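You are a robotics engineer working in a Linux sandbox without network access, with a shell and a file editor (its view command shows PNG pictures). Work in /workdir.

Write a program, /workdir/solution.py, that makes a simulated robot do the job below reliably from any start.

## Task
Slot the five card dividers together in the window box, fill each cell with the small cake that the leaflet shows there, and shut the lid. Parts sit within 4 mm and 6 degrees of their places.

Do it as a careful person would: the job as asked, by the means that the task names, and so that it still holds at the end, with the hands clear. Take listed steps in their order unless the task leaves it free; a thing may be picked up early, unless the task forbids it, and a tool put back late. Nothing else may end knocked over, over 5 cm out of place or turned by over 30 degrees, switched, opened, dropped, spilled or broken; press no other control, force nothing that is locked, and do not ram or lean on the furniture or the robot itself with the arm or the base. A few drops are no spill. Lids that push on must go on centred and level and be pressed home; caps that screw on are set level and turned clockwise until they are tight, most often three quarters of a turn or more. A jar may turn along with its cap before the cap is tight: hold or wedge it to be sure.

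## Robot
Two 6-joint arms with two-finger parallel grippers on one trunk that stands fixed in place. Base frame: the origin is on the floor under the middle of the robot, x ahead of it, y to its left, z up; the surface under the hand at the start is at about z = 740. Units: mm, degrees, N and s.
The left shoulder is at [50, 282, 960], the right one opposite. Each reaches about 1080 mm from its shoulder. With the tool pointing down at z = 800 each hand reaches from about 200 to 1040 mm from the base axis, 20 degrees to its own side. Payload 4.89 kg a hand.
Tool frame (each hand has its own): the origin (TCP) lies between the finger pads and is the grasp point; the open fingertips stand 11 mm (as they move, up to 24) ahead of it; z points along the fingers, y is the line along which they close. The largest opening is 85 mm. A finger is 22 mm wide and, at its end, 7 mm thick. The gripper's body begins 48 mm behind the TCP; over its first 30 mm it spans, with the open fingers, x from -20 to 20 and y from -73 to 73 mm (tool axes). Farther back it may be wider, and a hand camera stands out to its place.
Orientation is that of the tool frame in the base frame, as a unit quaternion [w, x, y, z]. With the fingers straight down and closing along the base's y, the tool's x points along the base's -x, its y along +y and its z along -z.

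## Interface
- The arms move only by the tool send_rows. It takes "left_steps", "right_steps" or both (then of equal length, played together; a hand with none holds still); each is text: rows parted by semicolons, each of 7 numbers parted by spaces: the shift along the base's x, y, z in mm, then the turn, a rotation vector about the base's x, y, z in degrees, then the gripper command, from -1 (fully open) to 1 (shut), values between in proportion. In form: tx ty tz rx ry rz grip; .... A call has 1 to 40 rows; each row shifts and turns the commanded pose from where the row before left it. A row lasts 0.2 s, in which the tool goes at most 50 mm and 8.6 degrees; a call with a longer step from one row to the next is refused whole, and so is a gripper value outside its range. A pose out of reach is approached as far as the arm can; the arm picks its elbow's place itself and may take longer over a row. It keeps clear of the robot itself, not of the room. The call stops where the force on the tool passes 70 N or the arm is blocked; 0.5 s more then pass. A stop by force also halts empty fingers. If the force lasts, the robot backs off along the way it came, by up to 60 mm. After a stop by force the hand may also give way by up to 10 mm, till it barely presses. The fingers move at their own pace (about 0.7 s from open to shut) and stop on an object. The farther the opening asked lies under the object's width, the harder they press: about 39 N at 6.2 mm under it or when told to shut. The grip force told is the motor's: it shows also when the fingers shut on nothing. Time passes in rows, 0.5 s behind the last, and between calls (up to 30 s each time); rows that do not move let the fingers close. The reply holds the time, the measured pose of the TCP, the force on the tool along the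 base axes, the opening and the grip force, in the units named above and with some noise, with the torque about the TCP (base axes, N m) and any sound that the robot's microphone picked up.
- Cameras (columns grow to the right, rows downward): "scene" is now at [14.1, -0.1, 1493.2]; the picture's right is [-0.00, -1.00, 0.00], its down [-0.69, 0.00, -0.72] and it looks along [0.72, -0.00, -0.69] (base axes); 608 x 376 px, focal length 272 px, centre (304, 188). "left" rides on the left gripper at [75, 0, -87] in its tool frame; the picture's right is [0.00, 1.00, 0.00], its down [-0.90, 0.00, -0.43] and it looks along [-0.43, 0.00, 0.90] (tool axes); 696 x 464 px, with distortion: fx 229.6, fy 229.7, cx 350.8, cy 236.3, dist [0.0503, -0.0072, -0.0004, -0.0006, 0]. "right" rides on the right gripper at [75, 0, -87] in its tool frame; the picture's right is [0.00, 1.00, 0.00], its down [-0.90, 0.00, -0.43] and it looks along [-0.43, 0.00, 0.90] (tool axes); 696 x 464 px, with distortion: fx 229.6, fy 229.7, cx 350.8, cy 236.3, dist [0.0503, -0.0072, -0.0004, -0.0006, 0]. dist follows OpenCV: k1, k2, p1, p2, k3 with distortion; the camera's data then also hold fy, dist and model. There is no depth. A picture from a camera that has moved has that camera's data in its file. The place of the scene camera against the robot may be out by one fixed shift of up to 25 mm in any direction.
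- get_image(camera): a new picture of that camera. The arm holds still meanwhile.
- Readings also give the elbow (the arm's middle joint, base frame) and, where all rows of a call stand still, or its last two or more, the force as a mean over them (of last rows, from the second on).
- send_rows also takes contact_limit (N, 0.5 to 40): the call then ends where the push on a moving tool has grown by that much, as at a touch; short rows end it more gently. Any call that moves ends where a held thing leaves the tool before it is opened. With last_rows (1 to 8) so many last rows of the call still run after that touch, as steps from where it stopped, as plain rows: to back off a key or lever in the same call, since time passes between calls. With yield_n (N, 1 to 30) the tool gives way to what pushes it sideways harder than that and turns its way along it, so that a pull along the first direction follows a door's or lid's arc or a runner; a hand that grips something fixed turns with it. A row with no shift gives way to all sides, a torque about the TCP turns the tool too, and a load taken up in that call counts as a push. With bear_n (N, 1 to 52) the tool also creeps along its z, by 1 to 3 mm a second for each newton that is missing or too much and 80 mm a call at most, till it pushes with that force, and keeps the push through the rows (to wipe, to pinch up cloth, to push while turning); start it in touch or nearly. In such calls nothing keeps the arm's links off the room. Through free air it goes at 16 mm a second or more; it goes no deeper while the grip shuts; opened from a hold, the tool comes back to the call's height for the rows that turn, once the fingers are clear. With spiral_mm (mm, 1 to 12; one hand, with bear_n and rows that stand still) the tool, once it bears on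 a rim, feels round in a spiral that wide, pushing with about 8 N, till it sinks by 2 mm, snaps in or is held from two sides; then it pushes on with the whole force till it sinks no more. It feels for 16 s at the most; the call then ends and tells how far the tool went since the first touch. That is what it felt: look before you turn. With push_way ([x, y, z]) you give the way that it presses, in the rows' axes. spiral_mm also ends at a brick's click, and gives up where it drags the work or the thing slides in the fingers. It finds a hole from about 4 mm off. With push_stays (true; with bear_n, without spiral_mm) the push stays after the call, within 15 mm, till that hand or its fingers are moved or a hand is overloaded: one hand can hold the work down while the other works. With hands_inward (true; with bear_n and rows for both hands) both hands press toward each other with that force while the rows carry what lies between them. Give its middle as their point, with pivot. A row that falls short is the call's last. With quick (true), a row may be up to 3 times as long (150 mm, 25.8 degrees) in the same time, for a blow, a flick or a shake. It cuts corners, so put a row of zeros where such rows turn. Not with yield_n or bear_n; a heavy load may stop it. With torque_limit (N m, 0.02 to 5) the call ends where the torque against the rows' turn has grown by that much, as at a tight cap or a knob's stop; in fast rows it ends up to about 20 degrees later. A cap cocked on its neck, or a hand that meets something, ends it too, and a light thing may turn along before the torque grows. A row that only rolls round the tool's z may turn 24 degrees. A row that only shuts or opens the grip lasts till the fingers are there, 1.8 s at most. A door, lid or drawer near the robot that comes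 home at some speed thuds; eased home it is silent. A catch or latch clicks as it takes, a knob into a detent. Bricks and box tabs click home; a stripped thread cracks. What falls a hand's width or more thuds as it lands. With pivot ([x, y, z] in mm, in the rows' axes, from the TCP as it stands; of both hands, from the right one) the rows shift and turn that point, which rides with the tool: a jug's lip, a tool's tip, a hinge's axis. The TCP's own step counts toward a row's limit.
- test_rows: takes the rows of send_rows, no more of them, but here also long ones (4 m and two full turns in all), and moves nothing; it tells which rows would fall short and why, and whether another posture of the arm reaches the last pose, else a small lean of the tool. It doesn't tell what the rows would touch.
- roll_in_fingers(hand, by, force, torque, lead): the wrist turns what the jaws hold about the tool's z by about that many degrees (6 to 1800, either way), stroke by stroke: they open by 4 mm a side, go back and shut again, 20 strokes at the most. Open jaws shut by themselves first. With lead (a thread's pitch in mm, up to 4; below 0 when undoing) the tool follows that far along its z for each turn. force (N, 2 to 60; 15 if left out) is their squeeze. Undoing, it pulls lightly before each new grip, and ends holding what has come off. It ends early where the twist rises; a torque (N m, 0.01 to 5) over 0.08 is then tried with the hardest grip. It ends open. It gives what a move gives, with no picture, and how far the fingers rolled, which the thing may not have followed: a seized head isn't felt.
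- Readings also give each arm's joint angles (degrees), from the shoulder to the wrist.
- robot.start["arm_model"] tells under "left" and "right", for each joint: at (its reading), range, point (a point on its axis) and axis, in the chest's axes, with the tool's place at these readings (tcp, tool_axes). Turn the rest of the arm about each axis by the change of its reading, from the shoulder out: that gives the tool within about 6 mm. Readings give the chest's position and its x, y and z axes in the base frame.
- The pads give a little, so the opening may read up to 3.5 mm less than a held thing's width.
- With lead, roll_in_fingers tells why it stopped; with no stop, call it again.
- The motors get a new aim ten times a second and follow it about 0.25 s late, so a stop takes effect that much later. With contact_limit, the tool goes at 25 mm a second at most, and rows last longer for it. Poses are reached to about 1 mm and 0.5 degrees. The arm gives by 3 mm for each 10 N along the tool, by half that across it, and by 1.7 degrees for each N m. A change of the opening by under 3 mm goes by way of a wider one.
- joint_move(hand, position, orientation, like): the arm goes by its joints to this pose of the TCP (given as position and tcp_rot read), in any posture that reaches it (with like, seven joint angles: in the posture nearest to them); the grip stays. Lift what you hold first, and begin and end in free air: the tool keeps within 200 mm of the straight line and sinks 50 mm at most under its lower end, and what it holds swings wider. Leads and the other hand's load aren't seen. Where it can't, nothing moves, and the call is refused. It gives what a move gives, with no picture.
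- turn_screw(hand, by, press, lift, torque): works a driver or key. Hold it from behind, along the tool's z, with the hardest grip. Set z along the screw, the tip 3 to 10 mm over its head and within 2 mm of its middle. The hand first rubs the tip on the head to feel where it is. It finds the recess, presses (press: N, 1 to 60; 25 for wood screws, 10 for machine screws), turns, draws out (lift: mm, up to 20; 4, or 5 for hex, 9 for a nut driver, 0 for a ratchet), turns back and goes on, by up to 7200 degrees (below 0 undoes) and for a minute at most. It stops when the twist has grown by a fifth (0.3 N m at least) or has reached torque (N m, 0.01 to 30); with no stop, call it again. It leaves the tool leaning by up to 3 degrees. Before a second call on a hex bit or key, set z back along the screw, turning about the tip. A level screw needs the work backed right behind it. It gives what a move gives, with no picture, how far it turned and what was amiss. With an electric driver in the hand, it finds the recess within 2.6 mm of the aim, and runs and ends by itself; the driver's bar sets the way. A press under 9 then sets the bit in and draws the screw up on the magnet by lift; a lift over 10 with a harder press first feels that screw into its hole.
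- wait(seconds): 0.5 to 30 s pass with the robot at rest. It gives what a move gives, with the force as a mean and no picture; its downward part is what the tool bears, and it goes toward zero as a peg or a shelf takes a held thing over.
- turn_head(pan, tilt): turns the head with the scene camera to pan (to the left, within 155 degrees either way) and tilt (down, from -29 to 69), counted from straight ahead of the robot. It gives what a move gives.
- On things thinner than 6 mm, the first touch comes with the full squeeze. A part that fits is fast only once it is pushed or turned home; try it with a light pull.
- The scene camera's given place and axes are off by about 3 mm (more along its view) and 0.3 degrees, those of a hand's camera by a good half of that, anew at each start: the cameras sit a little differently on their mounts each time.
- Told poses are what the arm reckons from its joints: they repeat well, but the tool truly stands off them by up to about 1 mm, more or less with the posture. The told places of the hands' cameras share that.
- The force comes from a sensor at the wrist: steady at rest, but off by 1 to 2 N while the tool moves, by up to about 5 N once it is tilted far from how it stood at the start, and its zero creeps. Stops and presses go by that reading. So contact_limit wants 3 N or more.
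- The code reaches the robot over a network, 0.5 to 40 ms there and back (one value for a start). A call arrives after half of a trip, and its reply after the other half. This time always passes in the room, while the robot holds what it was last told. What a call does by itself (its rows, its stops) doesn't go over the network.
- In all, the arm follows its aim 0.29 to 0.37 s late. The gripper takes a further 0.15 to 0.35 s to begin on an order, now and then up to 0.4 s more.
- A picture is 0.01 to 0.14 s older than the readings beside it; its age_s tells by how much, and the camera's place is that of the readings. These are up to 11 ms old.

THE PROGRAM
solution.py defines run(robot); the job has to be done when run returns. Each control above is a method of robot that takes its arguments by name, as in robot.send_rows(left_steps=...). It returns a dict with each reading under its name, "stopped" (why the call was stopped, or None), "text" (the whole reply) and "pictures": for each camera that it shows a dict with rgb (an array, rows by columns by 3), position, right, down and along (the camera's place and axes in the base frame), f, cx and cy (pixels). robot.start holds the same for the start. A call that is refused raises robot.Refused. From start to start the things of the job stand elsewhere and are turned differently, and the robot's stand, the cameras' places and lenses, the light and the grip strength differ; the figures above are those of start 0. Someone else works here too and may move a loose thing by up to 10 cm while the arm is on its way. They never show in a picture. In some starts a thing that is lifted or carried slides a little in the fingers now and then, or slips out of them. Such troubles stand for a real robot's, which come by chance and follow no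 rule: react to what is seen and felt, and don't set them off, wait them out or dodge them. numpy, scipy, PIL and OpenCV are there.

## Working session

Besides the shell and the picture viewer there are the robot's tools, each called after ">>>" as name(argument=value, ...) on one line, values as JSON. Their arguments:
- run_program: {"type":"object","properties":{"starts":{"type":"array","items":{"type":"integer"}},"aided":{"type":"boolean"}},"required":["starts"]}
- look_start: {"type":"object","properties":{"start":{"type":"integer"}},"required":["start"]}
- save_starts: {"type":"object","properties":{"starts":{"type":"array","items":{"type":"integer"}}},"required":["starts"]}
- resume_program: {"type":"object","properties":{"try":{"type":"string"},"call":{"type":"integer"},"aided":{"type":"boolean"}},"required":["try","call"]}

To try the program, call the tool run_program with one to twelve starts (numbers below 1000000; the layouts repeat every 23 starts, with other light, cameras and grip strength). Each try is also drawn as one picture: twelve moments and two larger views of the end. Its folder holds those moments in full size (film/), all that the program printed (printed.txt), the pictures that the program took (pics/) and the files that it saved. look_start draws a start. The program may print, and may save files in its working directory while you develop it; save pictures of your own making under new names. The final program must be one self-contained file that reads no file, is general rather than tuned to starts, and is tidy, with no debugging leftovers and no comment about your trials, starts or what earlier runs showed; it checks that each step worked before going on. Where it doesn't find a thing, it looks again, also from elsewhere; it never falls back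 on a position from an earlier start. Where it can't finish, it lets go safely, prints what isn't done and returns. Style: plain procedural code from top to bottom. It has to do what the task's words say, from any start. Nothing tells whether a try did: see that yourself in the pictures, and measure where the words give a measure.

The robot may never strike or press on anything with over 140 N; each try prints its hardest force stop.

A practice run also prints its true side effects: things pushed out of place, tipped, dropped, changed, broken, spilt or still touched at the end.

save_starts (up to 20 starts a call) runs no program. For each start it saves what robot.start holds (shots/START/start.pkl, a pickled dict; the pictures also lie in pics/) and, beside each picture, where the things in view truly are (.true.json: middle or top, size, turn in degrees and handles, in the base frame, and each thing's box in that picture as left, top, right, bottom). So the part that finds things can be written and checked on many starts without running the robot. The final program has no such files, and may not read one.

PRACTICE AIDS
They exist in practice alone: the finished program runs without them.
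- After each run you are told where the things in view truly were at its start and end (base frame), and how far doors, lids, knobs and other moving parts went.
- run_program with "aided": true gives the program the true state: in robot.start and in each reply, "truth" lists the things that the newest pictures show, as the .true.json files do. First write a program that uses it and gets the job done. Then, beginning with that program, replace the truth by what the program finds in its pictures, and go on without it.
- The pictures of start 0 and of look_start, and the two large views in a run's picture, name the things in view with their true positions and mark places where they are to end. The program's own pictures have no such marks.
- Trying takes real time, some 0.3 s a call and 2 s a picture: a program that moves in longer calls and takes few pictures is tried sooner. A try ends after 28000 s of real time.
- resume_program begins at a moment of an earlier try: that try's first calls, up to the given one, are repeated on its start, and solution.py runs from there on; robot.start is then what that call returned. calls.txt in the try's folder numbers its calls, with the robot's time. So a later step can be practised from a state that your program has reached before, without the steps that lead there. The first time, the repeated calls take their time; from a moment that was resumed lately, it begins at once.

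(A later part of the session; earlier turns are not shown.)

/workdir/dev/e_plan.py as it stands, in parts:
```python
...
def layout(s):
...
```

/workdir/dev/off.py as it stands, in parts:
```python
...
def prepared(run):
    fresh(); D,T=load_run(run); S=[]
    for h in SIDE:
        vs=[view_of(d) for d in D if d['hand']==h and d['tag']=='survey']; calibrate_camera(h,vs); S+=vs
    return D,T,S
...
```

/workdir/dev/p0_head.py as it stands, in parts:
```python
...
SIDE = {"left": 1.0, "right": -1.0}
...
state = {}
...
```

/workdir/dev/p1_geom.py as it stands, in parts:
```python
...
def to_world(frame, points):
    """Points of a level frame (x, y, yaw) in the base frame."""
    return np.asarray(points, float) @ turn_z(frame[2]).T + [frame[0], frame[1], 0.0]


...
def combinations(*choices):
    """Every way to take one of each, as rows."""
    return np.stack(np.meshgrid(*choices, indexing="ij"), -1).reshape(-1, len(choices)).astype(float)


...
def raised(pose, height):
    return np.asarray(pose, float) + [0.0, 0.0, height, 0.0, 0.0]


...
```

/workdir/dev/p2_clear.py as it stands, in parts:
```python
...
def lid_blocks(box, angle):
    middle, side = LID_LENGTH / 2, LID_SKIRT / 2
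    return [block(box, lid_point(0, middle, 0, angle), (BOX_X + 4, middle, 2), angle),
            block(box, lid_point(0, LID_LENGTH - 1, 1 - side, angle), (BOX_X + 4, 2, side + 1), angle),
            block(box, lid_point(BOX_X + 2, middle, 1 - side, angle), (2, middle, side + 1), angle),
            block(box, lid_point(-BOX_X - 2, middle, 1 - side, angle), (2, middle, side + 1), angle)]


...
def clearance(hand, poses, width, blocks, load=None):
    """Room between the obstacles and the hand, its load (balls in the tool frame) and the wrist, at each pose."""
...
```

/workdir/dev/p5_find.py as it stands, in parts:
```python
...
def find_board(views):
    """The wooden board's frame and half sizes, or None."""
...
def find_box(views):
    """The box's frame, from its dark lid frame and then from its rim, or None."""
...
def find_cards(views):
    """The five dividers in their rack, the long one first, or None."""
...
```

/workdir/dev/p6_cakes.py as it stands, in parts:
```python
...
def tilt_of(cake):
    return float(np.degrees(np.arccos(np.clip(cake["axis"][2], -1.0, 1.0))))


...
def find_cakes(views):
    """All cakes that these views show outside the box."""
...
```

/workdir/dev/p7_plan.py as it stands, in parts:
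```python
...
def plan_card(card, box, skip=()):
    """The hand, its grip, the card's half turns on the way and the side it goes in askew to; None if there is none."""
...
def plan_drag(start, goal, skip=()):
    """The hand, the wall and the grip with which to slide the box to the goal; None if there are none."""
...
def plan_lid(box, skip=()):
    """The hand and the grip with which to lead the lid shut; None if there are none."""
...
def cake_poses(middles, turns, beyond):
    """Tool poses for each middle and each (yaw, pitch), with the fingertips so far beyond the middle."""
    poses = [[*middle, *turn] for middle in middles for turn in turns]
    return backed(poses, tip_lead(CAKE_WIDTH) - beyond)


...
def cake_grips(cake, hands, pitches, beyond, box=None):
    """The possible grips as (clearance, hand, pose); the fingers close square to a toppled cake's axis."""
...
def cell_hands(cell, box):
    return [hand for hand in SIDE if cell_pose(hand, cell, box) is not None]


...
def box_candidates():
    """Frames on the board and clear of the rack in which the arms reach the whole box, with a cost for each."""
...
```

```bash
cd /workdir && cat dev/p7_plan.py dev/e_plan.py dev/off.py dev/devtools.py dev/x_collect.py dev/vt.py dev/build.py
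```

```text
# ---------------------------------------------------------------- planning: cards, box wall and lid

CARD_GRIP_DEPTH, CARD_OPENING = 13.0, 18.0
WALL_GRIP_DEPTH, WALL_OPENING = 12.0, 24.0
LID_OPENING = 70.0
FLIPS = (-360.0, -180.0, 0.0, 180.0, 360.0)


def seat(card, box):
    """The frame of a card that sits in the box."""
    return np.array([*to_world(box, (card["slot"], 0, 0))[:2], box[2] + (90.0 if card["length"] == SHORT_CARD else 0)])


def pinch(frame, tips, grip, width=CARD_THICK):
    """The tool pose that has its fingertips at that height, across the frame's x; grip is (along, flip, pitch)."""
    along, flip, pitch = grip
    return backed([*to_world(frame, (along, 0.0, tips)), frame[2] + flip, pitch], tip_lead(width))


def card_path(card, frame, grip, twist):
    """Tool poses that bring a held card over the box askew, under the rim, straight, and down to its seat."""
    tips = CARD_HEIGHT - CARD_GRIP_DEPTH
    askew = frame + [0.0, 0.0, twist * (20.0 if card["length"] == SHORT_CARD else 12.0)]
    return [pinch(askew, RIM_Z + 16 + tips, grip), pinch(askew, RIM_Z - 7 + tips, grip),
            pinch(frame, RIM_Z - 7 + tips, grip), pinch(frame, FLOOR_Z + tips, grip)]


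def plan_card(card, box, skip=()):
    """The hand, its grip, the card's half turns on the way and the side it goes in askew to; None if there is none."""
    around = obstacles((card, *skip), box)
    inside = obstacles(("box", card, *skip), box) + wall_blocks(box)
    alongs = (-20.0, 20.0) if card["length"] == SHORT_CARD else (0.0,)
    for lean in (0.0, 8.0, 16.0, 24.0, 30.0):
        for hand in ("right", "left"):
            grips = combinations(alongs, FLIPS[1:4], sorted({-lean, lean}))
            picks = np.array([pinch(card["frame"], BOARD_Z + CARD_HEIGHT - CARD_GRIP_DEPTH, grip) for grip in grips])
            rooms = room_along(hand, np.stack([picks, raised(picks, 25), raised(picks, 60)], 1), CARD_OPENING, around)
            ways = [(room, grip, turn, twist) for room, grip in zip(rooms, grips) if room > 2.0
                    for turn in FLIPS for twist in (-1.0, 1.0)]
            if not ways:
                continue
            paths = np.array([card_path(card, seat(card, box) + [0, 0, turn], grip, twist)
                              for _, grip, turn, twist in ways])
            rooms = np.minimum(room_along(hand, paths, CARD_OPENING, inside), [way[0] for way in ways])
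            turning = abs(paths[:, 3, 3]) + np.array([abs(way[1][1]) for way in ways])
            best = np.argmax(np.minimum(rooms, 8.0) - 0.002 * turning)
            if rooms[best] > 2.0:
                return (hand, *ways[best][1:])
    return None


def drag_path(start, goal, wall, grip, count):
    """Tool poses that hold a wall (its frame in the box) while the box slides from start to goal."""
    boxes = np.linspace(start, goal, count)
    return np.array([pinch([*to_world(box, (*wall[:2], 0))[:2], box[2] + wall[2]], RIM_Z - WALL_GRIP_DEPTH, grip)
                     for box in boxes])


def plan_drag(start, goal, skip=()):
    """The hand, the wall and the grip with which to slide the box to the goal; None if there are none."""
    ways = [((0.0, WALL / 2 - BOX_Y, 0.0), along) for along in (-110.0, -55.0, 0.0, 55.0, 110.0)]
    ways += [((side * (BOX_X - WALL / 2), 0.0, 90.0), along) for side in (-1, 1) for along in (-30.0, 25.0)]
    ways = [(wall, np.array([along, flip, pitch])) for wall, along in ways for flip in FLIPS
            for pitch in (-30.0, -15.0, 0.0, 15.0, 30.0)]
    paths = np.array([drag_path(start, goal, wall, grip, 6) for wall, grip in ways])
    ends = [np.stack([paths[:, end], raised(paths[:, end], 45.0)], 1) for end in (0, -1)]
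    effort = [0.15 * abs(grip[2]) + 0.03 * abs(grip[0]) + 0.04 * abs(wall[0]) for wall, grip in ways]
    best = (-1e3, None)
    for hand in SIDE:
        room = room_along(hand, paths, WALL_OPENING, obstacles(("box", "lid", *skip)))
        for box, end in zip((start, goal), ends):
            room = np.minimum(room, room_along(hand, end, WALL_OPENING, obstacles(("box", *skip), box)))
            far_walls = clearance(hand, raised(end[:, 0], WALL_GRIP_DEPTH + 8.0), WALL_OPENING, wall_blocks(box))
            room = np.minimum(room, np.where(far_walls > 2.0, 1e3, -1.0))
        scores = np.where(room > 3.0, np.minimum(room, 10.0) - effort, -1e3)
        if scores.max() > best[0]:
            best = (scores.max(), (hand, *ways[scores.argmax()]))
    return best[1]


def lid_path(box, grip, angles):
    """Tool poses in which the inner face of the rear finger leads the lid's edge, and later its tip the lid's top."""
    poses = []
    for angle in angles:
        _, y, z = lid_point(0.0, LID_LENGTH, 0.0, angle)
        y += np.interp(angle, (0.0, 20.0, 50.0, 60.0), (4.0, 10.0, 10.0, 0.0)) - LID_OPENING / 2
        z += np.interp(angle, (0.0, 10.0, 20.0, 50.0, 60.0), (1.0, 0.0, -4.0, -5.0, -13.0))
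        poses.append(pinch([*to_world(box, (0, y, 0))[:2], box[2]], z, grip, LID_OPENING))
    return np.array(poses)


def plan_lid(box, skip=()):
    """The hand and the grip with which to lead the lid shut; None if there are none."""
    grips = combinations((0.0, -50.0, 50.0, -100.0, 100.0), FLIPS, (0.0, -12.0, 12.0, -24.0, 24.0))
    paths = np.array([lid_path(box, grip, (LID_OPEN + 8, 110.0, 90.0, 60.0, 30.0, 0.0)) for grip in grips])
    paths = np.concatenate([paths, raised(paths[:, [0, -1]], 30.0)], 1)
    effort, best = 0.3 * abs(grips[:, 2]) + 0.03 * abs(grips[:, 0]) + 0.002 * abs(paths[:, 0, 3]), (-1e3, None)
    for hand in SIDE:
        room = room_along(hand, paths, LID_OPENING, obstacles(("box", "lid", *skip), box))
        scores = np.where(room > 3.0, -effort, -1e3)
        if scores.max() > best[0]:
            best = (scores.max(), (hand, grips[scores.argmax()]))
    return best[1]


# ---------------------------------------------------------------- planning: cakes

CAKE_OPENING, CAKE_HOLD, CAKE_WIDTH, CELL_OPENING = 58.0, 36.5, 40.0, 44.0
CELLS = combinations((-120.0, -60.0, 0.0, 60.0, 120.0), (31.0, -31.0), [FLOOR_Z + CAKE_HEIGHT / 2])
PITCHES = np.array([0.0, *np.arange(-68.0, 43.0, 5.0)])


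def cake_poses(middles, turns, beyond):
    """Tool poses for each middle and each (yaw, pitch), with the fingertips so far beyond the middle."""
    poses = [[*middle, *turn] for middle in middles for turn in turns]
    return backed(poses, tip_lead(CAKE_WIDTH) - beyond)


def cake_room(hand, poses, blocks):
    """The clearance for gripping or letting go of a cake at each pose, with the ways there and away."""
    paths = np.stack([poses, backed(poses, 30.0), backed(poses, 70.0), raised(poses, 40.0)], 1)
    return room_along(hand, paths, (CAKE_OPENING,) * 3 + (CAKE_WIDTH,), blocks)


def cake_grips(cake, hands, pitches, beyond, box=None):
    """The possible grips as (clearance, hand, pose); the fingers close square to a toppled cake's axis."""
    yaws = np.arange(-210.0, 211.0, 15.0)
    if 10.0 < tilt_of(cake) < 170.0:
        yaws = np.degrees(np.arctan2(cake["axis"][1], cake["axis"][0])) + np.array(FLIPS)
    poses, blocks = cake_poses([cake["middle"]], combinations(yaws, pitches), beyond), obstacles((cake,), box)
    return [(room, hand, pose) for hand in hands for room, pose in zip(cake_room(hand, poses, blocks), poses)
            if room > 2.0]


def plain_grip(cake, hands, box=None):
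    """The best grip from straight above as (hand, pose), or None."""
    grips = cake_grips(cake, hands, [0.0], -1.0, box) if tilt_of(cake) < 10.0 else []
    return max(grips, key=lambda grip: min(grip[0], 12.0) - 0.02 * abs(grip[2][3]))[1:] if grips else None


def cell_pose(hand, cell, box):
    """The pose in which the hand has a cake in a cell, its fingers in two corners; None if it cannot."""
    yaws = box[2] + np.arange(-405.0, 406.0, 90.0)
    poses = cake_poses([to_world(box, CELLS[cell])], combinations(yaws, [0.0]), -1.0)
    room = room_along(hand, np.stack([poses, raised(poses, 30.0), raised(poses, 60.0)], 1), CELL_OPENING,
                      lid_blocks(box, state["lid"]))
    x, y, _ = CELLS[cell]
    at_guide = (abs(x) > 100.0) & (x * y * np.sin(np.radians(2.0 * (yaws - box[2]))) > 0.0)
    scores = np.where(room > 4.0, np.minimum(room, 12.0) - 15.0 * at_guide - 0.01 * abs(yaws), -1e3)
    return poses[scores.argmax()] if scores.max() > -1e3 else None


def cell_hands(cell, box):
    return [hand for hand in SIDE if cell_pose(hand, cell, box) is not None]


def reaches(hand, places, height, spare=12.0):
    """Whether the hand gets over these level places, pointing down."""
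    flat = np.reshape(places, (-1, 2))
    poses = np.column_stack([flat, np.full(len(flat), height), np.zeros((len(flat), 2))])
    return (arm_shape(hand, poses)["spare"] > spare).reshape(np.shape(places)[:-1])


def rack_points():
    return np.vstack([to_world(card["frame"], combinations(np.linspace(-1, 1, 7) * card["length"] / 2, [0], [0]))
                      for card in state["cards"]])[:, :2]


def free_spots(cake, boxes):
    """Flat places to set a cake down on, clear of the box in each of its frames, with the room round each."""
    half_x, half_y = state["board_half"]
    local = combinations(np.arange(25.0 - half_x, half_x, 22.0), np.arange(-half_y - 140, half_y + 140, 22.0), [0])
    spots = to_world(state["board"], local)
    from_edge = outside(local[:, :2], (-half_x, -half_y), (half_x, half_y))
    spots[:, 2] = np.where(from_edge < 0.0, BOARD_Z, TABLE_Z)
    room = np.linalg.norm(spots[:, None, :2] - rack_points(), axis=-1).min(1) + 5.0
    boxes = np.atleast_2d(boxes)
    room = np.minimum(room, outside(into_frames(boxes, spots), (-BOX_X, -BOX_Y), (BOX_X, BOX_Y)).min(0))
    room = np.minimum(room, outside(into_frames(boxes[[0, -1]], spots), (-BOX_X, 0), (BOX_X, 140.0)).min(0))
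    for other in state["cakes"]:
        if other is not cake and other["where"] == "table":
            room = np.minimum(room, np.linalg.norm(spots[:, :2] - other["middle"][:2], axis=1) - 10.0)
    good = (room > 50.0) & ((from_edge < -24.0) | (from_edge > 36.0)) & (abs(spots[:, 1]) < 490.0)
    return spots[good], room[good]


def rest_height(tilt):
    """How high a cake's middle is when it touches the ground tipped by so much."""
    height, radius = np.array(SHAPES["yam"])[:, :2].T
    return float(np.max((CAKE_HEIGHT / 2 - height) * np.cos(np.radians(tilt)) + radius * np.sin(np.radians(tilt))))


def turned_pitches(cake, pose, tilt):
    """The pitches at which a cake gripped in this pose comes to the given tilt."""
    toward = cake["axis"] @ heading(pose[3])
    senses = (-1.0, 1.0) if tilt_of(cake) > 170.0 else (1.0 if toward >= 0.0 else -1.0,)
    pitches = [pose[4] + sense * (tilt_of(cake) - tilt) for sense in senses]
    return [pitch for pitch in pitches if PITCHES.min() - 1.0 <= pitch <= PITCHES.max() + 1.0]


def plan_drop(cake, hand, grip, pitch, tilt, boxes, fetchers):
    """Where the hand can set down a cake that it took in the grip, so that it can be dealt with from there."""
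    spots, room = free_spots(cake, boxes)
    served = [reaches(fetcher, spots[:, :2], 860.0) for fetcher in SIDE]
    wanted = np.any([near for fetcher, near in zip(SIDE, served) if fetcher in fetchers], 0)
    scores = np.minimum(room, 75.0 if tilt < 40 else 130.0) + 30.0 * np.sum(served, 0) * (tilt < 40)
    scores -= 0.04 * np.linalg.norm(spots - cake["middle"], axis=1) + 0.05 * abs(spots[:, 0] - 720.0)
    spots = spots[np.argsort(-scores)[wanted[np.argsort(-scores)]]] + UP * rest_height(tilt)
    turns = combinations(grip[3] + np.arange(-360.0, 360.0, 20.0), [pitch])
    axis, offset = (cake["axis"], cake["middle"] - grip[:3]) @ tool_axes(grip)
    blocks = obstacles((cake,))
    for first in range(0, len(spots), 25):
        poses = np.array([[*spot, *turn] for spot in spots[first:first + 25] for turn in turns])
        middles = poses[:, :3].copy()
        poses[:, :3] -= tool_axes(poses) @ offset
        rooms = cake_room(hand, poses, blocks)
        order = np.argsort(0.002 * np.arange(len(poses)) + 0.005 * abs(poses[:, 3] - grip[3]) - np.minimum(rooms, 7.0))
        for index in order[rooms[order] > 2.0][:8]:
            placed = dict(cake, middle=middles[index], axis=tool_axes(poses[index]) @ axis if tilt > 40 else UP)
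            if can_go_on(cake, placed, boxes[-1], fetchers):
                return poses[index]
    return None


def can_go_on(cake, placed, box, fetchers):
    """Whether a cake, once set down so, can be fetched or stood up."""
    cakes = state["cakes"]
    state["cakes"] = [other for other in cakes if other is not cake]
    if tilt_of(placed) < 10.0:
        good = plain_grip(placed, fetchers, box) is not None
    else:
        grips = cake_grips(placed, SIDE, PITCHES[::2], 6.0, box)
        good = sum(len(turned_pitches(placed, pose, 0.0)) for room, _, pose in grips if room > 3.0) > 1
    state["cakes"] = cakes
    return good


def plan_shift(cake, boxes, fetchers):
    """The hand, the grip and the pose to let go in, which move a cake to a free place and turn it toward upright."""
    tilt = tilt_of(cake)
    beyond = 2.0 if tilt < 40.0 else 6.0
    grips = cake_grips(cake, SIDE, PITCHES, beyond)
    for goal in [0.0] if tilt < 40.0 else [0.0, 12.0, tilt] if tilt < 112.0 else [76.0, 81.0, tilt]:
        ways = [(min(room, 7.0) - 0.002 * ((pose[4] + 8) ** 2 + (pitch + 8) ** 2) - 0.004 * abs(pose[3]), hand, pose,
                 pitch) for room, hand, pose in grips for pitch in turned_pitches(cake, pose, goal)]
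        tried = set()
        for _, hand, pose, pitch in sorted(ways, key=lambda way: -way[0]):
            if (hand, round(pitch / 12.0)) not in tried and len(tried) < 8:
                tried.add((hand, round(pitch / 12.0)))
                drop = plan_drop(cake, hand, pose, pitch, goal, boxes, fetchers)
                if drop is not None:
                    return hand, pose, drop
    return None


# ---------------------------------------------------------------- planning: where the box is best worked on

def box_candidates():
    """Frames on the board and clear of the rack in which the arms reach the whole box, with a cost for each."""
    start, (half_x, half_y) = state["box"], state["board_half"]
    local = combinations(np.arange(40.0 - half_x, half_x - 40, 15.0), np.arange(-half_y, half_y, 15.0), [0])
    frames = np.array([start] + [[x, y, start[2] + turn] for x, y, _ in to_world(state["board"], local)
                                 for turn in np.arange(-100.0, 101.0, 10.0)])
    feet = out_of_frames(frames, combinations((-100, 100), (-45, 45))).reshape(-1, 2)
    feet = into_frames(state["board"][None], feet).reshape(len(frames), -1, 2)
    frames = frames[outside(feet, -state["board_half"], state["board_half"]).max(1) < 0.0]
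    cells = np.array([reaches(hand, out_of_frames(frames, CELLS), 860.0) for hand in SIDE])
    frames, cells = frames[cells.any(0).all(1)], cells[:, cells.any(0).all(1)]
    shift = np.linalg.norm(frames[:, :2] - start[:2], axis=1) + 2.0 * abs(frames[:, 2] - start[2])
    costs = 0.003 * shift + 0.6 * (shift > 0.0)
    for card in [card for card in state["cards"] if card["where"] == "rack"]:
        places = out_of_frames(frames, [(card["slot"], 0.0)])[:, 0]
        yaws, needed = frames[:, 2] + seat(card, np.zeros(3))[2], np.full(len(frames), 1e4)
        for pitch in (24.0, -24.0, 16.0, -16.0, 8.0, -8.0, 0.0):
            poses = np.column_stack([places, np.full(len(frames), 850.0), yaws, np.full(len(frames), pitch)])
            needed[arm_shape("right", poses)["spare"] > 30.0] = abs(pitch)
        shaded = outside(into_frames(frames, [card["frame"]])[:, 0], (-BOX_X, 0), (BOX_X, 140.0)) < 40.0
        costs += 0.008 * needed + 1e3 * shaded
    return frames[costs < 50.0], cells[:, costs < 50.0], costs[costs < 50.0]


def swept(frames, points):
    """How near the box comes to each point (columns) as it slides to each frame (rows)."""
    return np.min([outside(into_frames(state["box"] + part * (frames - state["box"]), points), (-BOX_X, -BOX_Y),
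                           (BOX_X, BOX_Y)) for part in np.linspace(0.0, 1.0, 11)], 0)


def plan_box():
    """The frame to work on the box in and the cakes to clear away first, with the least extra handling; or None."""
    frames, cells, costs = box_candidates()
    cakes = [cake for cake in state["cakes"] if cake["where"] == "table"]
    places = np.reshape([cake["middle"][:2] for cake in cakes], (-1, 2))
    now = state["box"][None]
    near_rack = swept(frames, rack_points())
    costs += 1e3 * (near_rack < np.minimum(14.0, swept(now, rack_points()) - 1.0)).any(1)
    shaded = outside(into_frames(frames, places), (-BOX_X, BOX_Y), (BOX_X, 140.0)) < 25.0
    blocking = (swept(frames, places) < np.minimum(40.0, swept(now, places) - 1.0)) | shaded
    for index, cake in enumerate(cakes):
        if not cake_grips(cake, SIDE, PITCHES[::2], 2.0):
            costs += 1e3 * blocking[:, index]
        if tilt_of(cake) < 10.0:
            own = [cell for cell, kind in enumerate(state["kinds"]) if kind == cake["kind"]]
            near = np.array([reaches(hand, cake["middle"][:2], 860.0) for hand in SIDE])
            direct = cells[near][:, :, own].any(0).mean(1) if own else 1.0
            costs += np.where(blocking[:, index], 1.2, 1.0 - direct)
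    for index in [index for index in np.argsort(costs)[:400] if costs[index] < 500.0][::3][:40]:
        box, first = frames[index], [cake for cake, flag in zip(cakes, blocking[index]) if flag]
        if (all(cell_hands(cell, box) for cell in range(len(CELLS))) and plan_lid(box, cakes)
                and all(plan_card(card, box, cakes) for card in state["cards"] if card["where"] == "rack")
                and (np.allclose(box, state["box"]) or plan_drag(state["box"], box, first))):
            return box, first
    return None
exec(open('/workdir/dev/off.py').read())
import json
def layout(s):
    T={}
    for f in glob.glob(f'/workdir/shots/{s}/pics/*.true.json'):
        d=json.load(open(f)); d=d if isinstance(d,list) else d.get('things',d)
        for t in d: T[(t['name'],tuple(t['centre']))]=t
    T=list(T.values()); fresh(); state['box']=tbox(T)
    L=[t for t in T if t['name']=='long divider'][0]['centre']
    state['board']=np.array([L[0],L[1]+190,0.]); state['board_half']=np.array([159.,360.])
    state['cards']=[{'frame':np.array([L[0]-75*(k>0),L[1]-38*k,0.]),'length':SHORT_CARD if k else LONG_CARD,'slot':(0,*SLOTS)[k],'where':'rack'} for k in range(5)]
    state['cakes']=[]; rng=np.random.default_rng(s)
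    for t in tcakes(T):
        az=90 if 10<t['tilt']<40 else rng.uniform(0,360)
        state['cakes'].append({'kind':t['name'].split()[0],'middle':np.array(t['centre']),'where':'table','axis':leaned(t['tilt']*heading(az)[:2])})
    state['kinds']=[k for k in KINDS for _ in (0,1)]
def do_shift(c,boxes,fetchers):
    r=plan_shift(c,boxes,fetchers)
    if r is None: print('   NO SHIFT',c['kind'],c['middle'],round(tilt_of(c))); return False
    h,g,d=r; A=tool_axes(d)@tool_axes(g).T; t0=tilt_of(c)
    c['middle']=d[:3]+A@(c['middle']-g[:3]); c['axis']=A@c['axis']
    if tilt_of(c)<15: c['axis']=UP
    log.append('%s%d>%d(%d,%d)'%(h[0],t0,tilt_of(c),g[4],d[4])); return True
for s in (map(int,sys.argv[1:]) if sys.argv[1:] else range(23)):
    layout(s); t0=time.time(); b0=state['box'].copy(); log=[]
    r=plan_box()
    if r is None: print(s,'NO BOX PLAN'); continue
    box,first=r; t1=time.time()
    for c in first: do_shift(c,np.linspace(b0,box,8),list(SIDE))
    dr=plan_drag(b0,box) if not np.allclose(b0,box) else 0
    state['box']=box; log.append('|')
    P=[plan_card(c,box) for c in state['cards']]
    for c in state['cards']: c['where']='box'
    for c in state['cakes']:
        for _ in range(4):
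            if tilt_of(c)>10 and not do_shift(c,[box],list(SIDE)): break
    log.append('|')
    for cell,k in enumerate(state['kinds']):
        hs=cell_hands(cell,box); cs=[c for c in state['cakes'] if c['kind']==k and c['where']=='table']
        ok=[c for c in cs if plain_grip(c,hs)]
        if not ok: 
            ok=[c for c in cs if do_shift(c,[box],hs)][:1] if len(cs)==1 else [cs[0] if do_shift(cs[0],[box],hs) else cs[1]]
        if ok: ok[0]['where']='box'
    print(s,b0.astype(int),'->',(box-b0).astype(int),'drag',dr and (dr[0][0],dr[2].astype(int).tolist()),'cards',[p and int(p[1][2]) for p in P],*log,'%.0f+%.0fs'%(t1-t0,time.time()-t1),flush=True)
# offline harness: loads the parts and recorded runs
import sys,glob,pickle,time
sys.path.insert(0,'/workdir/dev')
import vt
from vt import save,stack
exec(''.join(open(p).read() for p in sorted(glob.glob('/workdir/dev/p[0-9]*.py'))))
np.set_printoptions(suppress=True, precision=2, linewidth=200)
RUNS=['010_start5','010_start15','010_start17']+['013_start%d'%i for i in (23,24,29,30,37,43,45)]
def fresh():
    state.clear(); state.update(white={},mount={h:np.zeros(3) for h in SIDE},lid=LID_OPEN,load={h:None for h in SIDE})
def load_run(run):
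    D=vt.records(run); T={}
    for d in D:
        for t in d['truth'] or []: T.setdefault((t['name'],tuple(np.round(np.array(t['centre'])/3))),t)
    return D,list(T.values())
def view_of(d): return make_view(d['hand'],d['cam'],d['meas'],d['width'])
def tbox(T):
    b=[t for t in T if t['name']=='window box'][0]; return np.array([*b['centre'][:2],b['yaw']])
def tcakes(T): return [t for t in T if t['name'].split()[0] in KINDS]
def u8(x): return np.clip(x,0,255).astype(np.uint8)

def prepared(run):
    fresh(); D,T=load_run(run); S=[]
    for h in SIDE:
        vs=[view_of(d) for d in D if d['hand']==h and d['tag']=='survey']; calibrate_camera(h,vs); S+=vs
    return D,T,S
PAL={'steamed':(255,0,160),'sesame':(255,190,0),'coconut':(0,220,0),'chocolate':(255,0,0),'yam':(150,0,255),'lid':(0,90,255),'board':(70,60,30),'card':(0,170,170),'white':(90,90,90)}
def classes(v): return u8(sum(colour(v,k)[...,None]*np.array(c) for k,c in PAL.items()))
# development-only helpers (appended after the parts by build.py)
import sys, json, pickle, time, traceback
np.set_printoptions(suppress=True, precision=1, linewidth=200)
def truth_world(T):
    b=[t for t in T if t['name']=='window box'][0]
    state['box']=np.array([*b['centre'][:2],b['yaw']])
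    state['cards']=[{'frame':np.array([*t['centre'][:2],t['yaw']]),'length':t['size'][0],'where':'rack'} for t in T if 'divider' in t['name']]
    state['cakes']=[{'kind':t['name'].split()[0],'middle':np.array(t['centre']),'where':'table','tilt':t['tilt'],'yaw':t['yaw']} for t in T if t['name'].split()[0] in KINDS]
DATA=[]
def snap(hand,tag,cam=None):
    r=state['robot'].get_image(camera=cam or hand); p=dict(r['pictures'][cam or hand]); p.pop('rgb')
    DATA.append(dict(tag=tag,hand=hand,pose=state['pose'][hand].copy(),meas=measured(hand),width=opening(hand),cam=p,truth=r.get('truth')))
    pickle.dump(DATA,open('data.pkl','wb'))
def look_pose(hand, target, yaw, pitch, dist):
    pose=np.array([0,0,0,yaw,pitch],float); A=tool_axes(pose)
    pose[:3]=np.array(target)-A@(np.array([75,0,-87.])+dist*np.array([-0.43,0,0.903]))
    return pose
def run(robot):
    sys.stdout=open('log.txt','w',buffering=1)
    begin(robot); truth_world(robot.start['truth'])
    for hand in ('left','right'):
        s=SIDE[hand]
        for x,y in ((740,380),(890,380),(880,120),(740,120)):
            travel(hand,[x,s*y,1010,0,10]); snap(hand,'survey')
        travel(hand,[930,s*70,1060,0,40]); snap(hand,'leaflet')
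    rng=np.random.default_rng(int(abs(state['box'].sum())))
    cakes=[c for c in state['cakes'] if c['tilt']>5]
    up=[c for c in state['cakes'] if c['tilt']<=5]
    cakes+=[up[i] for i in rng.permutation(len(up))[:3]]
    cakes.sort(key=lambda c:c['middle'][1])
    for c in cakes:
        hand='left' if c['middle'][1]>0 else 'right'
        for yaw in (-70,70,0):
            for pitch in (0,15,25,35):
                p=look_pose(hand,c['middle'],yaw,pitch,175)
                if reachable(hand,p)[0] and clearance(hand,p,85,obstacles())[0]>10:
                    try: travel(hand,p); snap(hand,'cake %s %s %s'%(c['kind'],c['middle'],c['tilt']))
                    except Trouble as e: print(e)
                    break
    b=state['box']; hand='right' if b[1]<50 else 'left'
    for yaw in (-60,0,60):
        for pitch in (0,15,30):
            p=look_pose(hand,[b[0],b[1],790],yaw,pitch,250)
            if reachable(hand,p)[0] and clearance(hand,p,85,obstacles())[0]>10:
                try: travel(hand,p); snap(hand,'box')
                except Trouble as e: print(e)
                break
    for i in (0,2):
        f=state['cards'][i]['frame']
        for p in ([f[0],f[1],850,0,0],[f[0],f[1]-20,870,90,0]):
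            p=np.array(p,float)
            if reachable('right',p)[0] and clearance('right',p,85,obstacles())[0]>10:
                try: travel('right',p); snap('right','rack')
                except Trouble as e: print(e)
import numpy as np, cv2, json
np.set_printoptions(suppress=True, precision=2, linewidth=160)
def load(path):
    path=path.replace('.png','')
    d=json.load(open(path+'.json'))
    for k in ('position','right','down','along','dist'):
        if k in d: d[k]=np.array(d[k],float)
    d['rgb']=cv2.imread(path+'.png')[:,:,::-1].copy()
    return d
def proj(c,P):
    P=np.asarray(P,float)-c['position']
    z=P@c['along']; x=P@c['right']/z; y=P@c['down']/z
    if 'dist' in c:
        k1,k2,p1,p2,k3=c['dist']; r2=x*x+y*y; s=1+r2*(k1+r2*(k2+r2*k3))
        x,y=x*s+2*p1*x*y+p2*(r2+2*x*x),y*s+p1*(r2+2*y*y)+2*p2*x*y
    return np.stack([c['f']*x+c['cx'],c.get('fy',c['f'])*y+c['cy']],-1)
def rect(c,o,u,v,ur,vr,s=4,grid=10,gain=1):
    a=np.arange(ur[0],ur[1],1/s); b=np.arange(vr[0],vr[1],1/s)
    P=np.array(o,float)+a[None,:,None]*np.array(u,float)+b[:,None,None]*np.array(v,float)
    m=proj(c,P).astype(np.float32)
    im=cv2.remap(c['rgb'],m[...,0],m[...,1],cv2.INTER_CUBIC)
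    im=np.clip(im*float(gain),0,255).astype(np.uint8)
    if grid:
        for x in np.arange(np.ceil(ur[0]/grid)*grid,ur[1],grid):
            for y in np.arange(np.ceil(vr[0]/grid)*grid,vr[1],grid):
                cv2.circle(im,(int(round((x-ur[0])*s)),int(round((y-vr[0])*s))),1,(255,0,0) if x==0 or y==0 else (0,255,255),-1)
    return im
def save(im,name='pics/a.png'): cv2.imwrite('/workdir/'+name,np.ascontiguousarray(im[:,:,::-1]))
def stack(ims,cols=1):
    h=max(i.shape[0] for i in ims); w=max(i.shape[1] for i in ims)
    if cols==1:
        return np.vstack([np.pad(i,((0,4),(0,w-i.shape[1]),(0,0))) for i in ims])
    ims=[np.pad(i,((0,h-i.shape[0]+2),(0,w-i.shape[1]+2),(0,0))) for i in ims]
    while len(ims)%cols: ims.append(np.zeros_like(ims[0]))
    return np.vstack([np.hstack(ims[i:i+cols]) for i in range(0,len(ims),cols)])
import pickle,glob,os
def records(run):
    D=pickle.load(open(f'/workdir/runs/{run}/data.pkl','rb'))
    f=sorted([x for x in glob.glob(f'/workdir/runs/{run}/pics/*.png') if not os.path.basename(x).startswith('000_')],key=lambda x:int(os.path.basename(x).split('_')[0]))
    assert len(f)==len(D),(len(f),len(D))
    for d,x in zip(D,f): d['cam']['rgb']=cv2.imread(x)[:,:,::-1].copy(); d['file']=x
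    return D
import sys,glob
parts=sorted(glob.glob('/workdir/dev/p[0-9]*.py'))
args=sys.argv[1:]
s=''.join(open(p).read() for p in parts)
for a in args: s+='\n\n'+open('/workdir/dev/'+a).read()
open('/workdir/solution.py','w').write(s)
compile(s,'solution.py','exec')
```

```bash
cd /workdir && cat > /tmp/dbg.py <<'E'
src=open('/workdir/dev/e_plan.py').read().split("for s in (map")[0]
exec(src)
layout(0)
print(state['box'],state['board'])
frames,cells,costs=box_candidates(); print(len(frames),costs.min())
for i in np.argsort(costs)[:300:60]:
    box=frames[i]; cakes=state['cakes']
    print(box,costs[i],[cell_hands(c,box) for c in range(10)],plan_lid(box,cakes),[plan_card(c,box,cakes) for c in state['cards']],plan_drag(state['box'],box,cakes))
E
python3 /tmp/dbg.py
```

```text
[835.  80.  94.] [774.  82.   0.]
497 0.9174051039287175
[730.  67.  94.] 0.9174051039287175 [[], ['left', 'right'], [], ['left', 'right'], [], ['left', 'right'], [], ['left', 'right'], [], ['left']] ('left', array([   0., -180.,    0.])) [('right', array([ 0.,  0., -0.]), -180.0, -1.0), ('right', array([20.,  0., -0.]), -180.0, -1.0), ('right', array([20.,  0., -0.]), -180.0, -1.0), ('right', array([20.,  0., -0.]), -180.0, -1.0), ('right', array([20.,  0., -0.]), -180.0, -1.0)] ('left', (0.0, -62.25, 0.0), array([   0., -180.,    0.]))
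[730. 127. 104.] 1.0691173713390851 [[], ['left', 'right'], [], ['left', 'right'], [], ['left', 'right'], [], ['left'], [], ['left']] ('left', array([   0., -180.,    0.])) [('right', array([ 0.,  0., -0.]), -180.0, -1.0), ('right', array([20.,  0., -0.]), -180.0, -1.0), ('right', array([20.,  0., -0.]), -180.0, -1.0), ('right', array([20.,  0., -0.]), -180.0, -1.0), ('right', array([20.,  0., -0.]), 0.0, -1.0)] ('left', (0.0, -62.25, 0.0), array([   0., -180.,    0.]))
[715. 142.  94.] 1.133211056117673 [[], ['left', 'right'], [], ['left', 'right'], [], ['left', 'right'], [], ['left'], [], ['left']] ('left', array([   0., -180.,    0.])) [('right', array([ 0.,  0., -0.]), -180.0, -1.0), ('right', array([20.,  0., -0.]), -180.0, -1.0), ('right', array([20.,  0., -0.]), -180.0, -1.0), ('right', array([20.,  0., -0.]), -180.0, -1.0), ('right', array([20.,  0., -8.]), 0.0, -1.0)] ('left', (0.0, -62.25, 0.0), array([   0., -180.,    0.]))
[700.  37.  64.] 1.2050482325572005 [[], ['left', 'right'], [], ['left', 'right'], [], ['left', 'right'], [], ['left', 'right'], [], ['left']] ('left', array([0., 0., 0.])) [('right', array([ 0.,  0., -0.]), 0.0, -1.0), ('right', array([20.,  0., -0.]), -180.0, -1.0), ('right', array([20.,  0., -0.]), -180.0, -1.0), ('right', array([20.,  0., -0.]), -180.0, -1.0), ('right', array([20.,  0., -0.]), -180.0, -1.0)] ('left', (0.0, -62.25, 0.0), array([   0., -180.,    0.]))
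[715. 157. 104.] 1.2797394066484875 [[], ['left', 'right'], [], ['left', 'right'], [], ['left', 'right'], [], ['left'], [], ['left']] ('left', array([   0., -180.,    0.])) [('right', array([ 0.,  0., -0.]), -180.0, -1.0), ('right', array([20.,  0., -0.]), -180.0, -1.0), ('right', array([20.,  0., -0.]), -180.0, -1.0), ('right', array([20.,  0., -0.]), -180.0, -1.0), ('right', array([20.,  0., -0.]), 0.0, -1.0)] ('left', (0.0, -62.25, 0.0), array([   0., -180.,    0.]))
```

View /workdir/start0/pics/000_scene.png

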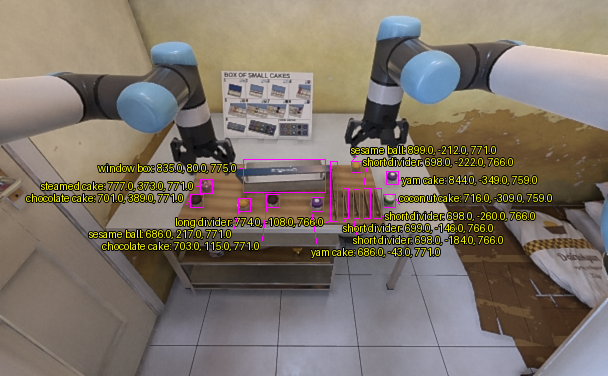

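```bash
cd /workdir && ls runs; cat > /tmp/dbg.py <<'E'
src=open('/workdir/dev/e_plan.py').read().split("for s in (map")[0]
exec(src)
layout(0)
box=np.array([730.,67,94])
for cell in (0,4):
  for w in (40,44,48):
    yaws = box[2] + np.array([-135,-45,45,135,-90,90,-120,-60,60,120])
    poses = cake_poses([to_world(box, CELLS[cell])], combinations(yaws, [0.0]), -1.0)
    print(cell,w,[clearance('right',raised(poses,h),w,lid_blocks(box,127)).round(1) for h in (0,30)])
E
python3 /tmp/dbg.py; for r in runs/00[4-9]* runs/011*; do echo $r; ls $r | tr '\n' ' '; echo; done
```

```text
003_start1
004_start9
005_start9
006_start9
007_start9
008_start19
009_start19
010_start15
010_start17
010_start5
011_start9
013_start23
013_start24
013_start29
013_start30
013_start37
013_start43
013_start45
0 40 [array([ -7.4,  -5.3,  -7.2,   2.9, -22.3,   6. , -16.9, -25.2,  -8. ,   8.4]), array([  1.4,   1.7,   6.5,   8.2, -16.5,  10.2, -10.3, -15.9,   6. ,  11.2])]
0 44 [array([ -8.2,  -5.3,  -8.2,   2.1, -22.3,   6.5, -16.9, -25.2,  -9. ,   7.9]), array([  1.4,   1.7,   5.1,   7.4, -16.5,   8.8, -10.3, -15.9,   4.4,  10.6])]
0 48 [array([ -8.9,  -5.3,  -8.9,   1.3, -22.3,   7.3, -16.9, -25.2,  -9.5,   7.2]), array([  1.4,   1.7,   3.7,   6.7, -16.5,   7.6, -10.3, -15.9,   2.7,  10.2])]
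4 40 [array([ -7.4,  -7.4,   2.9,   2.9, -22.3,  19.7, -16.9, -16.9,   8.4,   8.4]), array([  1.4,   1.4,   8.2,   8.2, -16.5,  20.9, -10.3, -10.3,  11.2,  11.2])]
4 44 [array([ -7.4,  -7.4,   2.1,   2.1, -22.3,  19.7, -16.9, -16.9,   7.9,   7.9]), array([  1.4,   1.4,   7.4,   7.4, -16.5,  21.1, -10.3, -10.3,  10.6,  10.6])]
4 48 [array([ -7.4,  -7.4,   1.3,   1.3, -22.3,  19.7, -16.9, -16.9,   7.2,   7.2]), array([  1.4,   1.4,   6.7,   6.7, -16.5,  21.3, -10.3, -10.3,  10.2,  10.2])]
runs/004_start9
calls.txt film film.png pics printed.txt solution.py 
runs/005_start9
calls.txt film film.png pics printed.txt solution.py 
runs/006_start9
calls.txt film film.png pics printed.txt solution.py 
runs/007_start9
calls.txt film film.png pics printed.txt solution.py 
runs/008_start19
calls.txt film film.png log.txt pics printed.txt solution.py 
runs/009_start19
calls.txt film film.png log.txt pics printed.txt solution.py 
runs/011_start9
calls.txt data.pkl film film.png log.txt pics printed.txt solution.py 
```

```bash
cd /workdir && python3 - <<'E'
p='dev/p7_plan.py'; s=open(p).read()
s=s.replace("""PITCHES = np.array([0.0, *np.arange(-68.0, 43.0, 5.0)])""","""PITCHES, CELL_PITCH = np.arange(-69.0, 43.0, 5.0), 6.0""")
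s=s.replace("""cake_grips(cake, hands, [0.0], -1.0, box)""","""cake_grips(cake, hands, [CELL_PITCH], -1.0, box)""")
s=s.replace("""combinations(yaws, [0.0]), -1.0)""","""combinations(yaws, [CELL_PITCH]), -1.0)""")
s=s.replace("np.where(room > 4.0, np.minimum(room, 12.0) - 15.0","np.where(room > 3.0, np.minimum(room, 12.0) - 15.0")
open(p,'w').write(s)
E
time python3 dev/e_plan.py
```

```text
0 [835  80  94] -> [-135   92   20] drag ('l', [0, -180, 0]) cards [0, 0, 0, 0, -8] l0>0(36,36) l0>0(41,41) | l179>76(36,-67) r76>0(-44,32) | l0>0(-9,-9) 1+1s
1 [795  72   1] -> [-51 -32  10] drag ('l', [0, -180, 0]) cards [0, 0, 0, 0, 0] | r180>76(41,-63) l76>0(31,-45) | l0>0(-9,-9) l0>0(21,21) r0>0(-9,-9) 1+1s
2 [834 -54 164] -> [-69  53  90] drag ('l', [0, -180, 0]) cards [24, 0, 0, 0, 0] l0>0(-9,-9) | | r0>0(-9,-9) 2+1s
3 [840  -5 -93] -> [-36   0 -20] drag ('l', [0, 0, 0]) cards [16, 8, 0, 0, 0] | | 2+0s
4 [866 -70 -90] -> [-122   15  -70] drag ('l', [0, 0, 0]) cards [-16, 0, 0, 0, 0] l0>0(-9,-9) r0>0(-9,-9) | | 2+1s
   NO SHIFT sesame [1014.  470.  761.] 137
   NO SHIFT sesame [1014.  470.  761.] 137
5 [893  76   1] -> [-94 -31 -80] drag ('l', [-55, 0, 0]) cards [0, 0, 0, 0, 0] l0>0(36,36) r0>0(-4,-4) | l23>0(1,-22) | 1+1s
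6 [ 917 -137  175] -> [-143  127  -40] drag ('r', [55, -180, 0]) cards [-24, 0, 0, 0, 0] l0>0(-9,-9) l0>0(-9,-9) | l180>75(36,-68) l75>0(16,-59) l180>75(41,-63) l75>0(16,-59) | r0>0(26,26) 2+2s
   NO SHIFT steamed [827. 513. 759.] 180
   NO SHIFT steamed [827. 513. 759.] 180
7 [912 142   4] -> [-133  -47  -70] drag ('l', [-55, 0, 0]) cards [0, 0, 0, 0, 0] l0>0(-9,-9) l0>0(31,31) l0>0(-9,-9) l0>0(-9,-9) | | 1+19s
8 [889  68  89] -> [-160  -23   10] drag ('l', [55, -180, 30]) cards [0, 0, 0, 0, 0] l0>0(11,11) | l180>76(36,-68) l76>0(21,-55) | 1+1s
9 [866 -20 -90] -> [-47  15 -20] drag ('l', [0, 0, 0]) cards [0, 8, 0, 0, 0] l0>0(-9,-9) | | 2+1s
10 [862 -63 -90] -> [-75  74  20] drag ('l', [0, 0, 0]) cards [0, 0, 0, 0, 0] l0>0(-9,-9) | l180>76(41,-63) l76>0(-44,32) r180>76(36,-68) r76>0(31,-45) | 2+2s
11 [900 110 -94] -> [-154  -51  -80] drag ('l', [0, 0, 0]) cards [0, 0, 0, 0, 0] l0>0(-9,-9) l0>0(-9,-9) | | l0>0(21,21) 2+1s
12 [866 130 -90] -> [-107    0   20] drag ('l', [0, 0, 0]) cards [0, 0, 0, 0, 0] l0>0(-9,-9) l0>0(-9,-9) l0>0(-9,-9) | l76>0(31,-45) | l0>0(-19,-19) 2+2s
13 [912  29  69] -> [-168   46 -100] drag ('r', [-110, 0, 15]) cards [0, 0, 0, 0, 0] l0>0(6,6) | | r0>0(-14,-14) 1+1s
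14 [934  29 128] -> [-190  121   20] drag ('l', [110, -180, 0]) cards [0, 0, 0, 0, 0] l0>0(-9,-9) | l75>0(-44,31) | l0>0(26,26) l0>0(26,26) 1+1s
   NO SHIFT chocolate [1024.  281.  761.] 137
   NO SHIFT chocolate [1024.  281.  761.] 137
15 [822  27 157] -> [-78  63 -20] drag ('l', [0, -180, 0]) cards [-16, 0, 0, 0, 0] | l21>0(1,-20) l180>75(36,-68) l75>0(21,-54) | 1+4s
16 [866 -20 -90] -> [-32   0  20] drag ('l', [0, 0, 0]) cards [0, 0, 0, 0, 0] | l180>76(41,-63) l76>0(-44,32) | 2+1s
17 [ 879 -112   27] -> [-75  72  80] drag ('r', [0, -180, 0]) cards [-24, -8, 0, 0, 0] | l75>0(11,-64) l179>76(36,-67) l76>0(-44,32) | l0>0(-9,-9) l0>0(-9,-9) l0>0(16,16) 1+1s
18 [894  96 148] -> [-146   15   30] drag ('l', [55, -180, 0]) cards [0, 0, 0, 0, 0] l0>0(1,1) l0>0(-4,-4) | l23>0(1,-22) | l0>0(21,21) r0>0(-4,-4) 1+2s
19 [839 100  -4] -> [-95  -5   0] drag ('l', [-55, -180, 0]) cards [0, 0, 0, 0, 8] | | r0>0(-9,-9) r0>0(-14,-14) 1+1s
20 [ 826  -68 -130] -> [-52  43  20] drag ('l', [0, 0, 0]) cards [8, 0, 0, 0, 0] | l180>76(41,-63) l76>0(-39,37) l180>76(41,-63) l76>0(31,-45) l23>0(-19,4) | 1+1s
21 [899 -49  84] -> [-140  -51  -50] drag ('r', [-110, -180, -15]) cards [0, 0, 0, 0, 0] l0>0(11,11) l0>0(-9,-9) | | l0>0(26,26) 2+2s
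22 [ 928 -168  180] -> [-139  113   70] drag ('r', [55, -180, 0]) cards [24, 0, 0, 0, 0] r0>0(-9,-9) l0>0(-9,-9) r0>0(-9,-9) | | l0>0(-9,-9) 1+2s
real	1m20.008s
user	1m19.964s
sys	0m0.224s
```

```bash
cd /workdir && cat dev/e_cakes.py; cat > /tmp/dbg.py <<'E'
src=open('/workdir/dev/e_plan.py').read().split("for s in (map")[0]
exec(src)
for run in ('010_start5','010_start15','013_start30'):
    D,T,S=prepared(run)
    state['board'],state['board_half']=find_board(S); state['box']=find_box(S); state['cards']=find_cards(S)
    state['cakes']=[]; state['cakes']=find_cakes(S)
    print(run,state['board'],state['box'])
    for c in state['cakes']:
        print(c['kind'],c['middle'],c['axis'],round(tilt_of(c)))
    for c in state['cakes']:
        if tilt_of(c)>100:
            g=cake_grips(c,SIDE,PITCHES,6.0)
            print([(round(r),h[0],int(p[3]),int(p[4])) for r,h,p in g if tilt_of(c)<170 or abs(p[4])>30])
E
python3 /tmp/dbg.py
```

```text
exec(open('/workdir/dev/off.py').read())
for run in (sys.argv[1:] or RUNS):
    D,T,S=prepared(run); b=tbox(T)
    state['board'],state['board_half']=find_board(S); state['box']=find_box(S); state['cards']=find_cards(S)
    t0=time.time(); C=find_cakes(S); TC=tcakes(T); got=set(); ok=[]; bad=[]; odd=[]
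    for c in C:
        t=min(TC,key=lambda t:np.linalg.norm(c['middle']-t['centre'])); e=c['middle']-t['centre']; k=t['name'].split()[0]
        if np.linalg.norm(e)<18 and (c['kind']==k or (c['kind'] is None and t['tilt']>160)):
            got.add(id(t))
            if t['tilt']<3 and np.linalg.norm(e)<4 and tilt_of(c)<15: ok.append(c['quality'])
            else: odd.append('%s %d->%d e%.1f q%.2f;'%(k[:4],t['tilt'],round(tilt_of(c)),np.linalg.norm(e),c['quality']))
        else: bad.append('%s%.2f%s'%((c['kind'] or 'cup')[:3],c['quality'],'@'+k[:3]+str(t['tilt']) if np.linalg.norm(e)<25 else ''))
    print(run[4:],'%.1fs'%(time.time()-t0),'ok',len(ok),'minq %.2f'%min(ok),*odd,'| false',*bad[:3],'MISSED',[(t['name'],t['tilt']) for t in TC if id(t) not in got])
010_start5 [887.   27.5   0. ] [893.    74.37   1.26]
sesame [ 922.08 -403.52  760.6 ] [0.03 0.04 1.  ] 3
chocolate [806.27 208.12 771.51] [ 0.19 -0.11  0.97] 13
yam [ 910.72 -298.34  771.55] [0.03 0.02 1.  ] 2
chocolate [960.52 314.37 768.91] [0.23 0.09 0.97] 14
yam [861.28 -36.57 771.95] [0.04 0.02 1.  ] 2
steamed [753.35 329.41 770.6 ] [-0.01 -0.01  1.  ] 1
steamed [927.14 422.39 758.62] [ 0.04 -0.03  1.  ] 3
coconut [ 805.04 -361.87  759.92] [0.   0.01 1.  ] 1
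coconut [733.61 408.6  762.9 ] [0.   0.4  0.92] 23
sesame [1015.93  471.64  759.82] [-0.4  -0.46 -0.79] 143
[(3, 'l', -130, -49), (11, 'l', -130, -44), (12, 'l', -130, -39), (12, 'l', -130, -34), (13, 'l', -130, -29), (13, 'l', -130, -24), (14, 'l', -130, -19), (14, 'l', 49, 16), (14, 'l', 49, 21), (8, 'l', 49, 26)]
010_start15 [789.5  29.    0. ] [822.64  25.95 157.  ]
chocolate [812.32 412.51 758.53] [0.06 0.05 1.  ] 5
sesame [ 920.34 -372.91  759.21] [ 0.17 -0.02  0.99] 10
yam [ 811.65 -382.33  759.59] [0.01 0.01 1.  ] 1
yam [ 851.9  -260.88  771.82] [ 0.03 -0.04  1.  ] 3
steamed [895.62 414.01 759.09] [0.06 0.   1.  ] 3
steamed [733.11 410.11 764.02] [-0.02  0.34  0.94] 20
coconut [ 711.55 -392.28  759.12] [ 0.05 -0.02  1.  ] 3
chocolate [1026.55  281.71  761.71] [-0.13 -0.57 -0.81] 144
coconut [709.21 339.93 769.76] [ 0.09 -0.    1.  ] 5
None [1017.66  350.7   759.  ] [-0. -0. -1.] 180
[]
[(7, 'l', 0, 31), (4, 'l', 0, 36), (3, 'l', 60, 31), (8, 'l', 150, -39), (11, 'l', 150, -34), (4, 'l', 165, -49), (10, 'l', 165, -44), (11, 'l', 165, -39), (11, 'l', 165, -34)]
013_start30 [837.5  78.5   0. ] [912.66 140.73   3.77]
sesame [801.03  -2.79 774.21] [0.   0.01 1.  ] 1
sesame [742.01 257.88 772.87] [ 0.   -0.04  1.  ] 2
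chocolate [710.22 156.86 771.3 ] [0.1  0.01 0.99] 6
chocolate [720.2  374.58 769.05] [-0.08  0.21  0.98] 13
yam [731.58 -57.82 771.67] [0.06 0.01 1.  ] 4
yam [ 977.8  -300.04  758.92] [ 0.02 -0.    1.  ] 1
steamed [896.89 460.24 758.79] [ 0.04 -0.02  1.  ] 2
coconut [915.38  23.38 771.12] [ 0.02 -0.02  1.  ] 2
coconut [869.52 351.95 770.17] [ 0.05 -0.01  1.  ] 3
None [827.55 511.74 759.  ] [-0. -0. -1.] 180
[(10, 'l', -135, -49), (10, 'l', -135, -44), (11, 'l', -135, -39), (11, 'l', -135, -34), (10, 'l', -120, -49), (10, 'l', -120, -44), (11, 'l', -120, -39), (11, 'l', -120, -34), (3, 'l', -105, -39), (6, 'l', -105, -34), (5, 'l', -90, -34), (4, 'l', -75, -39), (8, 'l', -75, -34), (6, 'l', -60, -44), (10, 'l', -60, -39), (11, 'l', -60, -34), (11, 'l', -45, -34), (12, 'l', 30, 31), (11, 'l', 30, 36), (8, 'l', 75, 31), (5, 'l', 75, 36)]
```

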